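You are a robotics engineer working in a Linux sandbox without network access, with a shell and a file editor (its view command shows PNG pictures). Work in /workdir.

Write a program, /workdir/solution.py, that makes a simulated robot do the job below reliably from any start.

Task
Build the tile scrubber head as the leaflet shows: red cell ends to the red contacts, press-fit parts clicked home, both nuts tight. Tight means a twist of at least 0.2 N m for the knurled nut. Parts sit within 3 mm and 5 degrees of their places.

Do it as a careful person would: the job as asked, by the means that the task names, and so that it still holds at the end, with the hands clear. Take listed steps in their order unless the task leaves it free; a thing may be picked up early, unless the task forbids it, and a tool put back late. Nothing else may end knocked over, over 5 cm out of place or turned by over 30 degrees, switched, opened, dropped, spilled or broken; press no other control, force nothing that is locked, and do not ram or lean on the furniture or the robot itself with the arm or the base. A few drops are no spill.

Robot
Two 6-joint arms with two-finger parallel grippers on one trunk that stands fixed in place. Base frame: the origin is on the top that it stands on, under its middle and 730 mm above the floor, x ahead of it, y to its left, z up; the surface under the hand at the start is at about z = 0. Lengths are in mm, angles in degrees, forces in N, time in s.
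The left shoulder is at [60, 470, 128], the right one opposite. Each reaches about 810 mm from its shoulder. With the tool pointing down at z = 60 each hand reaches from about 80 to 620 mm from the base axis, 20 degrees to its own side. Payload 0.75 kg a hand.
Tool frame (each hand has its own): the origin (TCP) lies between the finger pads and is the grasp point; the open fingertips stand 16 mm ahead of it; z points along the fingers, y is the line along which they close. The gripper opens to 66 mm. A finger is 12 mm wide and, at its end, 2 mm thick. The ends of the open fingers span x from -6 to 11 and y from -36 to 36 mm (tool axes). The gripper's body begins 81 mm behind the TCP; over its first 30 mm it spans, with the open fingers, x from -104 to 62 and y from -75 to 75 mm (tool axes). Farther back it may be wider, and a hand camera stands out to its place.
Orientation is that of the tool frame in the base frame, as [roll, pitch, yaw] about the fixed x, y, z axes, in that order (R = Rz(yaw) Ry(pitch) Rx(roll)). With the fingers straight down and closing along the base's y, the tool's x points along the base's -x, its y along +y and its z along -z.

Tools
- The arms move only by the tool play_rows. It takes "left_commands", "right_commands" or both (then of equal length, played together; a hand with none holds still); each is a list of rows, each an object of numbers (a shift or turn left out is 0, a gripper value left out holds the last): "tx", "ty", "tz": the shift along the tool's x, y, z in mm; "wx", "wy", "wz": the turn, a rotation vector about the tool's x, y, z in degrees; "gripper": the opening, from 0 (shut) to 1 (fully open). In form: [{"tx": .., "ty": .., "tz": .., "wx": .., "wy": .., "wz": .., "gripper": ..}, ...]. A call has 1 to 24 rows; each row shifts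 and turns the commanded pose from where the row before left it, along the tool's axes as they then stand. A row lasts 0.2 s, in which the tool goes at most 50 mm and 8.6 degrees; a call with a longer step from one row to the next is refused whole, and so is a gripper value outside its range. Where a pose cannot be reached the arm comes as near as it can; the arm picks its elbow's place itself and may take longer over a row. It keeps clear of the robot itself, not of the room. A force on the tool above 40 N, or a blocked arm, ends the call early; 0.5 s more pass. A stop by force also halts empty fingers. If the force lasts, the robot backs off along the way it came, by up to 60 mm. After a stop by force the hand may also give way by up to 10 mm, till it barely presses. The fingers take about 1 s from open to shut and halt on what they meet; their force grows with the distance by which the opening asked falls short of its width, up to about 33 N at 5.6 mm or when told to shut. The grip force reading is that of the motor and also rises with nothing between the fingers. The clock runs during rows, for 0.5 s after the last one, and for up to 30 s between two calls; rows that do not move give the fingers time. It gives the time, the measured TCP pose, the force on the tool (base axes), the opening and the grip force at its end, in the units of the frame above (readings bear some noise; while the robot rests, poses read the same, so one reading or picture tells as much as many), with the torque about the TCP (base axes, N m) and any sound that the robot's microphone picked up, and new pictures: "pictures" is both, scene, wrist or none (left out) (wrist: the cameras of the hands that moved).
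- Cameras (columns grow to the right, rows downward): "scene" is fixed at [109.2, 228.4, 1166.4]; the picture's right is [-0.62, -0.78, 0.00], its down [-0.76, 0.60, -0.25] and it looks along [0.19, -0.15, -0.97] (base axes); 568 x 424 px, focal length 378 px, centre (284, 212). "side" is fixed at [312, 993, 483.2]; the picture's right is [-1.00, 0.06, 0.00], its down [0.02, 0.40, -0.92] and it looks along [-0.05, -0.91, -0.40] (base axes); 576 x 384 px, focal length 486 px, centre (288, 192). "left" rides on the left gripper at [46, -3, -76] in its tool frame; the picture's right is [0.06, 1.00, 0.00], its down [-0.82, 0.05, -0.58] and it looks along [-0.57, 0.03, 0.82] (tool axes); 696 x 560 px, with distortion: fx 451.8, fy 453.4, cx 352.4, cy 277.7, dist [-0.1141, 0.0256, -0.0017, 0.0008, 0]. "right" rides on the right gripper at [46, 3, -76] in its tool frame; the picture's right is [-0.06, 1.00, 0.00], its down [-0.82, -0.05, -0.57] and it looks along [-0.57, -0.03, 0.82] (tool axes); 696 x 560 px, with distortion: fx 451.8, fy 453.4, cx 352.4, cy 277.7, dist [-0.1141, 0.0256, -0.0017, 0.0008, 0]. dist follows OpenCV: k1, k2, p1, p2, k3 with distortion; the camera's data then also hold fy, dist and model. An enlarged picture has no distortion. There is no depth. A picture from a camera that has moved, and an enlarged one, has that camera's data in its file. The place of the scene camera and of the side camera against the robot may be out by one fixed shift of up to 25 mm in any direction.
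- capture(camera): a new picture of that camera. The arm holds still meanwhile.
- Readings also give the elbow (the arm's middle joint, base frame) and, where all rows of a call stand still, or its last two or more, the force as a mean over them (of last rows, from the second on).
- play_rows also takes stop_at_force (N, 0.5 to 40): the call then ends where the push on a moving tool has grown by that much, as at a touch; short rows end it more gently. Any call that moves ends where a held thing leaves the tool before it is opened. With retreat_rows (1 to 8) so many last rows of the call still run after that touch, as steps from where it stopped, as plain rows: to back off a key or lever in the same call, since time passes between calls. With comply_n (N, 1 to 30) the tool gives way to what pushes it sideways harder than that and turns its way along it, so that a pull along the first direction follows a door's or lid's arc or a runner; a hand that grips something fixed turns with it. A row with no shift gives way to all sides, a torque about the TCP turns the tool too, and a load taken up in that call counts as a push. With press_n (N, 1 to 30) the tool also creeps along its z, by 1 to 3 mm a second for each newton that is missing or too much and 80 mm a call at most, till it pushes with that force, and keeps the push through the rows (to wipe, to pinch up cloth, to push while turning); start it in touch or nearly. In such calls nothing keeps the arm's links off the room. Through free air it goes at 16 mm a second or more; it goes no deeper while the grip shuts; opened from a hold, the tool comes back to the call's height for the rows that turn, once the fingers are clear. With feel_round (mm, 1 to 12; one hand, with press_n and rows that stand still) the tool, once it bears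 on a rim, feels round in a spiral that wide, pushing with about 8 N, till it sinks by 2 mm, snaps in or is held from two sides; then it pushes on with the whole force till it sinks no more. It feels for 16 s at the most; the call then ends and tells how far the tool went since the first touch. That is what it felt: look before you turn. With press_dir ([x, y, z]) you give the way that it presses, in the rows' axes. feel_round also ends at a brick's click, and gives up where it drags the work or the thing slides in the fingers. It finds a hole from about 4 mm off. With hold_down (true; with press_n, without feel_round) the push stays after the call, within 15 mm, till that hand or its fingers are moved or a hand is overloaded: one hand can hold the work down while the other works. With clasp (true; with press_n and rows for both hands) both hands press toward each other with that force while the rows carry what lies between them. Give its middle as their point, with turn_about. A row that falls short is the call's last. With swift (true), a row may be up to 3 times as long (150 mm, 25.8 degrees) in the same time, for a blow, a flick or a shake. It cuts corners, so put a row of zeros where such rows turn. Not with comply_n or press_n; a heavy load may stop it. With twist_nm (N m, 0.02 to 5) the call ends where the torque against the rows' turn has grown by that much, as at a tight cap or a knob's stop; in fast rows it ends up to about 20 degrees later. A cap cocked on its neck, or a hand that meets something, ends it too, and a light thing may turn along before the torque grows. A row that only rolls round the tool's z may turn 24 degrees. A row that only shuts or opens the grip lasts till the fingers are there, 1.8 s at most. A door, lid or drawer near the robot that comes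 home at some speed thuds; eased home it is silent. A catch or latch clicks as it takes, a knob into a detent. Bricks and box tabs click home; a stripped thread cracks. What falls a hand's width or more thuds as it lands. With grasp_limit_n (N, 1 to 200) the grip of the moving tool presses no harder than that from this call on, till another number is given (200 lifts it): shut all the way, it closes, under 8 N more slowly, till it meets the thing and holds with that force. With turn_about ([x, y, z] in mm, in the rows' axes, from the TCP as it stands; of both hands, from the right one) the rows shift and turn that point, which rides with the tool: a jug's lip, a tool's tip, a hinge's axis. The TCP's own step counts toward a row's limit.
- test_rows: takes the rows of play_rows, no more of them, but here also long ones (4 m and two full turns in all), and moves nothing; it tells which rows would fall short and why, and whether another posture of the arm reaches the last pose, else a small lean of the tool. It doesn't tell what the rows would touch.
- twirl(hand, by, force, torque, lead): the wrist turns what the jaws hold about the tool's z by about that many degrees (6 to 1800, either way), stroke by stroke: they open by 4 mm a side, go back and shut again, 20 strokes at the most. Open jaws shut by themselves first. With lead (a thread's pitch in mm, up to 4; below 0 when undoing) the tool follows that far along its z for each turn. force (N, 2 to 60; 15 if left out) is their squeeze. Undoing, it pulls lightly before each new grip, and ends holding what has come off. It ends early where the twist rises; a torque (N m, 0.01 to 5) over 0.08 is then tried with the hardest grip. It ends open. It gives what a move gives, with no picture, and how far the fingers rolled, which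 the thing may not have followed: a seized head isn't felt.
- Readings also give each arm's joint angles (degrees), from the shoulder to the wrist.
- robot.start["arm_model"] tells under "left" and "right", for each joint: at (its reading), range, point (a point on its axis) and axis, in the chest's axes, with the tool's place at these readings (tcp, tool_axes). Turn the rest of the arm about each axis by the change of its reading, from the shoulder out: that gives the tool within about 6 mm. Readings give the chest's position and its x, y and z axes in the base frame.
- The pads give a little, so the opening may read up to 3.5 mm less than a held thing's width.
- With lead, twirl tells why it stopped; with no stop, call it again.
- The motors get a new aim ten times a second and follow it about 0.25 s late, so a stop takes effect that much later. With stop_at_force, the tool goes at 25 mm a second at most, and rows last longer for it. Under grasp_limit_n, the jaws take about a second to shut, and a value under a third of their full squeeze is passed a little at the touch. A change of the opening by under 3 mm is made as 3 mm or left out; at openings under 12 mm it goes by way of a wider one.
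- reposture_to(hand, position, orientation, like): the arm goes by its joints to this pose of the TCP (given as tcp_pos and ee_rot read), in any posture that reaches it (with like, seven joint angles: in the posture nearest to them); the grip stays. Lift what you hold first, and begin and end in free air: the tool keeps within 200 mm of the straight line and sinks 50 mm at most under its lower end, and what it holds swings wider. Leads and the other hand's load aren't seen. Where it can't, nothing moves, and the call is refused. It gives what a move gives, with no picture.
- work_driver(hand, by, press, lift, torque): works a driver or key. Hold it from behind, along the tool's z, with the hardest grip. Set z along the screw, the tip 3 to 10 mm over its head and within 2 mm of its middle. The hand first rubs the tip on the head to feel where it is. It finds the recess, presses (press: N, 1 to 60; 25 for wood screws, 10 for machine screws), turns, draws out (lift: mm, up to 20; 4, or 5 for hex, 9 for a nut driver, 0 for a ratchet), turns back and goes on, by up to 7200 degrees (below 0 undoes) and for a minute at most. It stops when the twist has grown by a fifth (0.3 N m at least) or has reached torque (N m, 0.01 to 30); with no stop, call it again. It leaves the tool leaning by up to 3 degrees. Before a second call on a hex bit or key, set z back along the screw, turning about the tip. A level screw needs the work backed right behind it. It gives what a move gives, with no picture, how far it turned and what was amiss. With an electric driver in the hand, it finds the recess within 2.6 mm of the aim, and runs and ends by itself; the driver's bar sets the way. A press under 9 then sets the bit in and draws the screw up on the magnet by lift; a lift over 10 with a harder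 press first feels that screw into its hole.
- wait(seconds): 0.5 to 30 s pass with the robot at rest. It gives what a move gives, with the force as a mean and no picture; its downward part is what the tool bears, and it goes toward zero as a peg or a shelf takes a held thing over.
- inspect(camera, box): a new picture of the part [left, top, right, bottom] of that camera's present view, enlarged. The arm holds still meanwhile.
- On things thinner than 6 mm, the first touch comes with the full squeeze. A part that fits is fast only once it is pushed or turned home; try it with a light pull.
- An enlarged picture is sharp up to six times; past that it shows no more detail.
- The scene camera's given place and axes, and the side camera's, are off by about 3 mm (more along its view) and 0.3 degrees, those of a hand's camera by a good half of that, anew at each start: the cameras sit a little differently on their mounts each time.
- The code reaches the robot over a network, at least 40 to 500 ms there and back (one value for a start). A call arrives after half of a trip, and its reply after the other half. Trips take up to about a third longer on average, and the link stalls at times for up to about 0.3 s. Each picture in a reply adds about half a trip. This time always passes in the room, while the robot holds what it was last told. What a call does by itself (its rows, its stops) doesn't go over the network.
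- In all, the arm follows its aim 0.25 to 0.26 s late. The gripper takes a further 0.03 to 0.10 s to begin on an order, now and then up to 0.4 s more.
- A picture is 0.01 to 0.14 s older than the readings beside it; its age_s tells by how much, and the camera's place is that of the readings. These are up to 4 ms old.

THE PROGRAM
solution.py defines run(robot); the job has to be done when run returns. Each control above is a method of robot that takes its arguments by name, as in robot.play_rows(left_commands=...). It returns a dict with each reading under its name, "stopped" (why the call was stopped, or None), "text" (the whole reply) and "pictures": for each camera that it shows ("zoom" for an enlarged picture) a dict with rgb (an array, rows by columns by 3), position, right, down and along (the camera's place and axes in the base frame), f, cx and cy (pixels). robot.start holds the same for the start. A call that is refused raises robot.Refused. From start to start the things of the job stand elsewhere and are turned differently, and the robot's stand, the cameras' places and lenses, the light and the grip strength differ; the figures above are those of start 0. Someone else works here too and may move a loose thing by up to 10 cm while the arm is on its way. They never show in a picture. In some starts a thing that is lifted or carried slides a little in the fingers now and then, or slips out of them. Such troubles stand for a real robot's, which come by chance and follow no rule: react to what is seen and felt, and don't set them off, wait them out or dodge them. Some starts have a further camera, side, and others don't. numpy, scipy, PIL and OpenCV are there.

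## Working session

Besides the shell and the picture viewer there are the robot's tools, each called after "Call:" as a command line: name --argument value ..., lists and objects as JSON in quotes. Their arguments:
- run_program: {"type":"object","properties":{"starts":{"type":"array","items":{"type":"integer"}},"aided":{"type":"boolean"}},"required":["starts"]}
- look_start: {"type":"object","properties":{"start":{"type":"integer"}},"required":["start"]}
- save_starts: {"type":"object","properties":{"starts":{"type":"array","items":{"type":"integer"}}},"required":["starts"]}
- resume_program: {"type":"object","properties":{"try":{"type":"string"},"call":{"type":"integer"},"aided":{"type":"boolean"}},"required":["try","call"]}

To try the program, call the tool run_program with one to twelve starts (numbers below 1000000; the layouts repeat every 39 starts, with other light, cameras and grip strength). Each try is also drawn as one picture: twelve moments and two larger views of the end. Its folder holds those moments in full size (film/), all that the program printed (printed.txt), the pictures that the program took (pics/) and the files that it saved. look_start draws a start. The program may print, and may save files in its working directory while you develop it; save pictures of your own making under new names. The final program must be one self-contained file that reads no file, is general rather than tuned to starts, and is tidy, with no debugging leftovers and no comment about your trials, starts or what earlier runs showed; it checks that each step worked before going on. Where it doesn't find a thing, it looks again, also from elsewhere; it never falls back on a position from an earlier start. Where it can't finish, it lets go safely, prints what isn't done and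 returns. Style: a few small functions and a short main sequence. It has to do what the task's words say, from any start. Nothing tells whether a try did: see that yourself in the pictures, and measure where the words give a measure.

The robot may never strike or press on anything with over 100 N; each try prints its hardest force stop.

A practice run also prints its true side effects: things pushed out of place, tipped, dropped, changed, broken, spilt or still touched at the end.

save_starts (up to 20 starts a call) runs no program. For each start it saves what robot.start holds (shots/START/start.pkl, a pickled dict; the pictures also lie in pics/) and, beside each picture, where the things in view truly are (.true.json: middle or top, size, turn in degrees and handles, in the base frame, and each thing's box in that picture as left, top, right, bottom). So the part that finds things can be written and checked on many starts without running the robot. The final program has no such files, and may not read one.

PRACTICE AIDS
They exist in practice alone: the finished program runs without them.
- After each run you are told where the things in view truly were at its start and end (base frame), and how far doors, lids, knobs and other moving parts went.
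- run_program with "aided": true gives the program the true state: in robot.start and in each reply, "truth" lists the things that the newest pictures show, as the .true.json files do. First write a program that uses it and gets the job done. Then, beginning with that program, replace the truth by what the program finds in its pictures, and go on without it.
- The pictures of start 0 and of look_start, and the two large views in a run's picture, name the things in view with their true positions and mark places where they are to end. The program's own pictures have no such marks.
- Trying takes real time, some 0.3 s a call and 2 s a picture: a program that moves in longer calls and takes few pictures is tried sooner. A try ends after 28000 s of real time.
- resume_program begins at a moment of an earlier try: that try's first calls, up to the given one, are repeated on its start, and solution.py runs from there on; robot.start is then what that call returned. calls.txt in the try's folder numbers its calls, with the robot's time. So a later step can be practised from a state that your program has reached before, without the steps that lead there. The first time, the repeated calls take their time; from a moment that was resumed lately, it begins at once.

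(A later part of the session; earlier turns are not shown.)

Call:
run_program --starts '[59,61]'

```text
start 59: the program ran to its end; ended at 1517 s after 604 calls; force stops 3, the hardest at 40 N; side effects: none; picture: runs/023_start59/film.png
truly, at the start (base frame, mm): sole plate middle [280.0, 314.0, 29.0], turned -17.0 degrees; idler gear middle [456.0, 320.0, 25.0], turned 92.0 degrees; drive gear middle [458.0, 180.0, 42.0], turned -90.0 degrees; driving disc middle [325.0, -210.0, 25.0], turned -90.0 degrees; brush ring middle [475.0, -210.0, 32.0], turned -90.0 degrees; idler gear middle [512.0, 448.0, 25.0], turned 52.0 degrees; drive gear middle [458.0, 263.0, 42.0], turned -90.0 degrees; driving disc middle [244.0, -391.0, 25.0], turned 44.0 degrees; brush ring middle [573.0, -359.0, 30.0], turned 3.0 degrees; motor middle [532.0, 361.0, 31.0], turned 86.0 degrees; pinion middle [449.0, 450.0, 25.0], turned 101.0 degrees; control module middle [525.0, -65.0, 30.0], turned -90.0 degrees; fuse middle [530.0, 114.0, 24.0], turned 56.0 degrees; battery cell middle [272.0, 65.0, 30.0], turned -90.0 degrees; knurled nut middle [225.0, 43.0, 13.0], turned 114.0 degrees; brush lock middle [532.0, 185.0, 25.0], turned -90.0 degrees
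truly, at the end (base frame, mm): sole plate middle [394.0, 6.0, 86.0], turned -90.0 degrees; idler gear middle [395.0, 24.0, 67.0], turned -33.0 degrees; drive gear middle [394.0, 66.0, 84.0], turned -104.0 degrees; driving disc middle [394.0, 65.0, 91.0], turned 166.0 degrees; brush ring middle [394.0, 65.0, 102.0], turned -168.0 degrees; idler gear middle [394.0, -12.0, 67.0], turned 3.0 degrees; drive gear middle [394.0, -54.0, 84.0], turned 22.0 degrees; driving disc middle [394.0, -55.0, 91.0], turned -45.0 degrees; brush ring middle [394.0, -55.0, 102.0], turned -88.0 degrees; motor middle [421.0, 24.0, 46.0], turned 153.0 degrees; pinion middle [421.0, 24.0, 66.0], turned -69.0 degrees; control module middle [438.0, -50.0, 58.0], turned -90.0 degrees; fuse middle [438.0, 84.0, 57.0], turned 90.0 degrees; battery cell middle [351.0, 61.0, 56.0], turned -90.0 degrees; knurled nut middle [338.0, 6.0, 87.0], turned 33.0 degrees; brush lock middle [394.0, 66.0, 107.0], turned -14.0 degrees
Setback: the part slipped out of the fingers
Setback: the part slipped out of the fingers
Setback: the part slipped out of the fingers
All parts are fitted and both nuts are tight.

start 61: the program ran to its end; ended at 1612 s after 629 calls; force stops 1, the hardest at 40 N; side effects: none; picture: runs/023_start61/film.png
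truly, at the start (base frame, mm): sole plate middle [284.0, 323.0, 29.0], turned -12.0 degrees; idler gear middle [455.0, 340.0, 25.0], turned -90.0 degrees; drive gear middle [458.0, 180.0, 42.0], turned -90.0 degrees; driving disc middle [325.0, -210.0, 25.0], turned -90.0 degrees; brush ring middle [475.0, -210.0, 32.0], turned -90.0 degrees; idler gear middle [479.0, 400.0, 25.0], turned -156.0 degrees; drive gear middle [458.0, 263.0, 42.0], turned -90.0 degrees; driving disc middle [336.0, -375.0, 25.0], turned 96.0 degrees; brush ring middle [506.0, -440.0, 32.0], turned 56.0 degrees; motor middle [560.0, 373.0, 31.0], turned 117.0 degrees; pinion middle [504.0, 454.0, 25.0], turned 157.0 degrees; control module middle [525.0, -65.0, 30.0], turned -90.0 degrees; fuse middle [526.0, 51.0, 24.0], turned 2.0 degrees; battery cell middle [272.0, 65.0, 30.0], turned -90.0 degrees; knurled nut middle [290.0, 147.0, 24.0], turned -177.0 degrees; brush lock middle [349.0, 167.0, 25.0], turned -98.0 degrees
truly, at the end (base frame, mm): sole plate middle [395.0, 5.0, 86.0], turned -90.0 degrees; idler gear middle [395.0, 23.0, 67.0], turned 57.0 degrees; drive gear middle [395.0, 65.0, 84.0], turned -42.0 degrees; driving disc middle [395.0, 65.0, 91.0], turned 161.0 degrees; brush ring middle [394.0, 64.0, 102.0], turned 92.0 degrees; idler gear middle [395.0, -13.0, 67.0], turned 165.0 degrees; drive gear middle [394.0, -55.0, 84.0], turned 104.0 degrees; driving disc middle [394.0, -55.0, 91.0], turned 127.0 degrees; brush ring middle [394.0, -55.0, 102.0], turned 100.0 degrees; motor middle [421.0, 23.0, 46.0], turned 127.0 degrees; pinion middle [421.0, 23.0, 66.0], turned -112.0 degrees; control module middle [438.0, -51.0, 57.0], turned -90.0 degrees; fuse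 middle [438.0, 83.0, 58.0], turned 90.0 degrees; battery cell middle [351.0, 60.0, 57.0], turned -91.0 degrees; knurled nut middle [338.0, 5.0, 87.0], turned -13.0 degrees; brush lock middle [395.0, 65.0, 107.0], turned 7.0 degrees
Setback: the part is not where it was seen
Setback: the part is not where it was seen
Setback: the part has swung in the fingers
Setback: the part has moved
All parts are fitted and both nuts are tight.
```

```bash
cd /workdir; ls runs/023_start59 runs/023_start59/film; tail -3 runs/023_start59/calls.txt | cut -c1-300; grep -c "" runs/023_start59/calls.txt; grep -n -i -E "click|thud|crack|snap" runs/023_start59/calls.txt runs/023_start61/calls.txt | cut -c1-220 | head -30
```

```text
runs/023_start59:
calls.txt
film
film.png
pics
printed.txt
solution.py

runs/023_start59/film:
00_0s.png
01_62s.png
02_119s.png
03_171s.png
04_245s.png
05_346s.png
06_545s.png
07_752s.png
08_932s.png
09_1092s.png
10_1344s.png
11_1517s.png
602 1515.4 s play_rows
603 1516.4 s reposture_to
604 1517.4 s reposture_to
604
```

View /workdir/runs/023_start59/film.png

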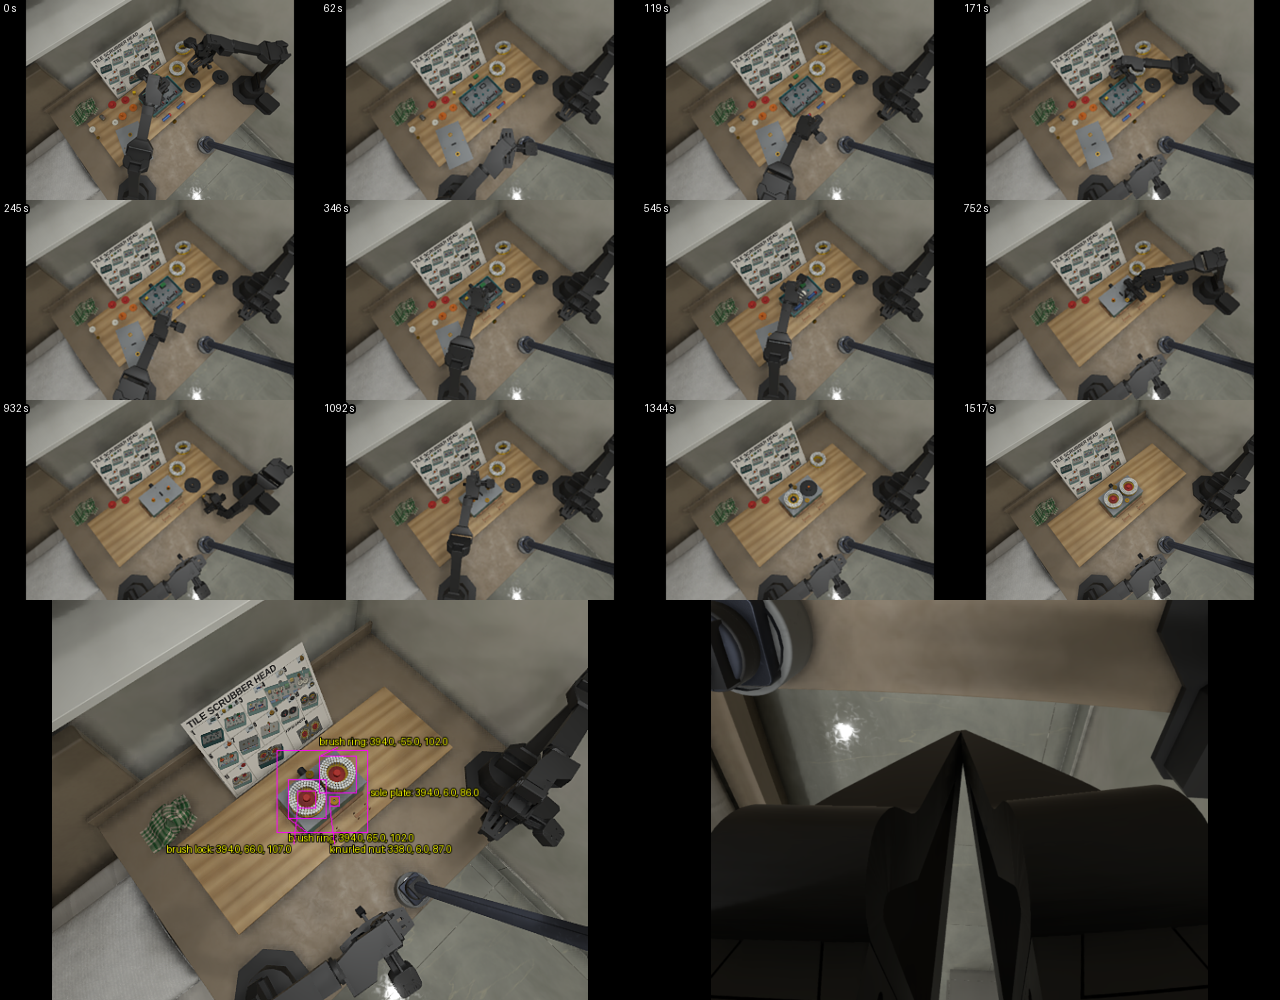

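View /workdir/runs/023_start61/film.png

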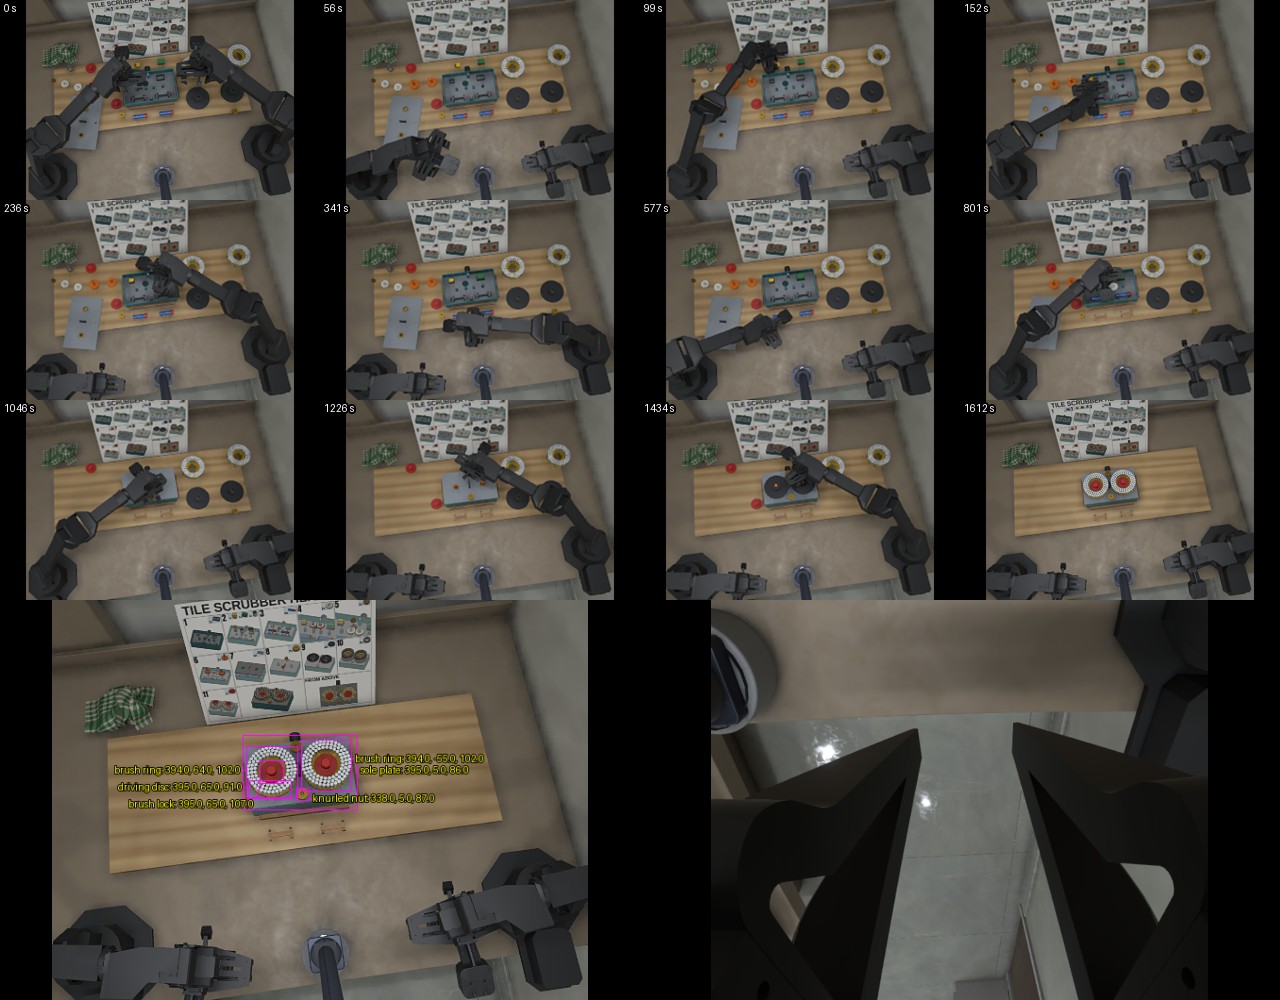

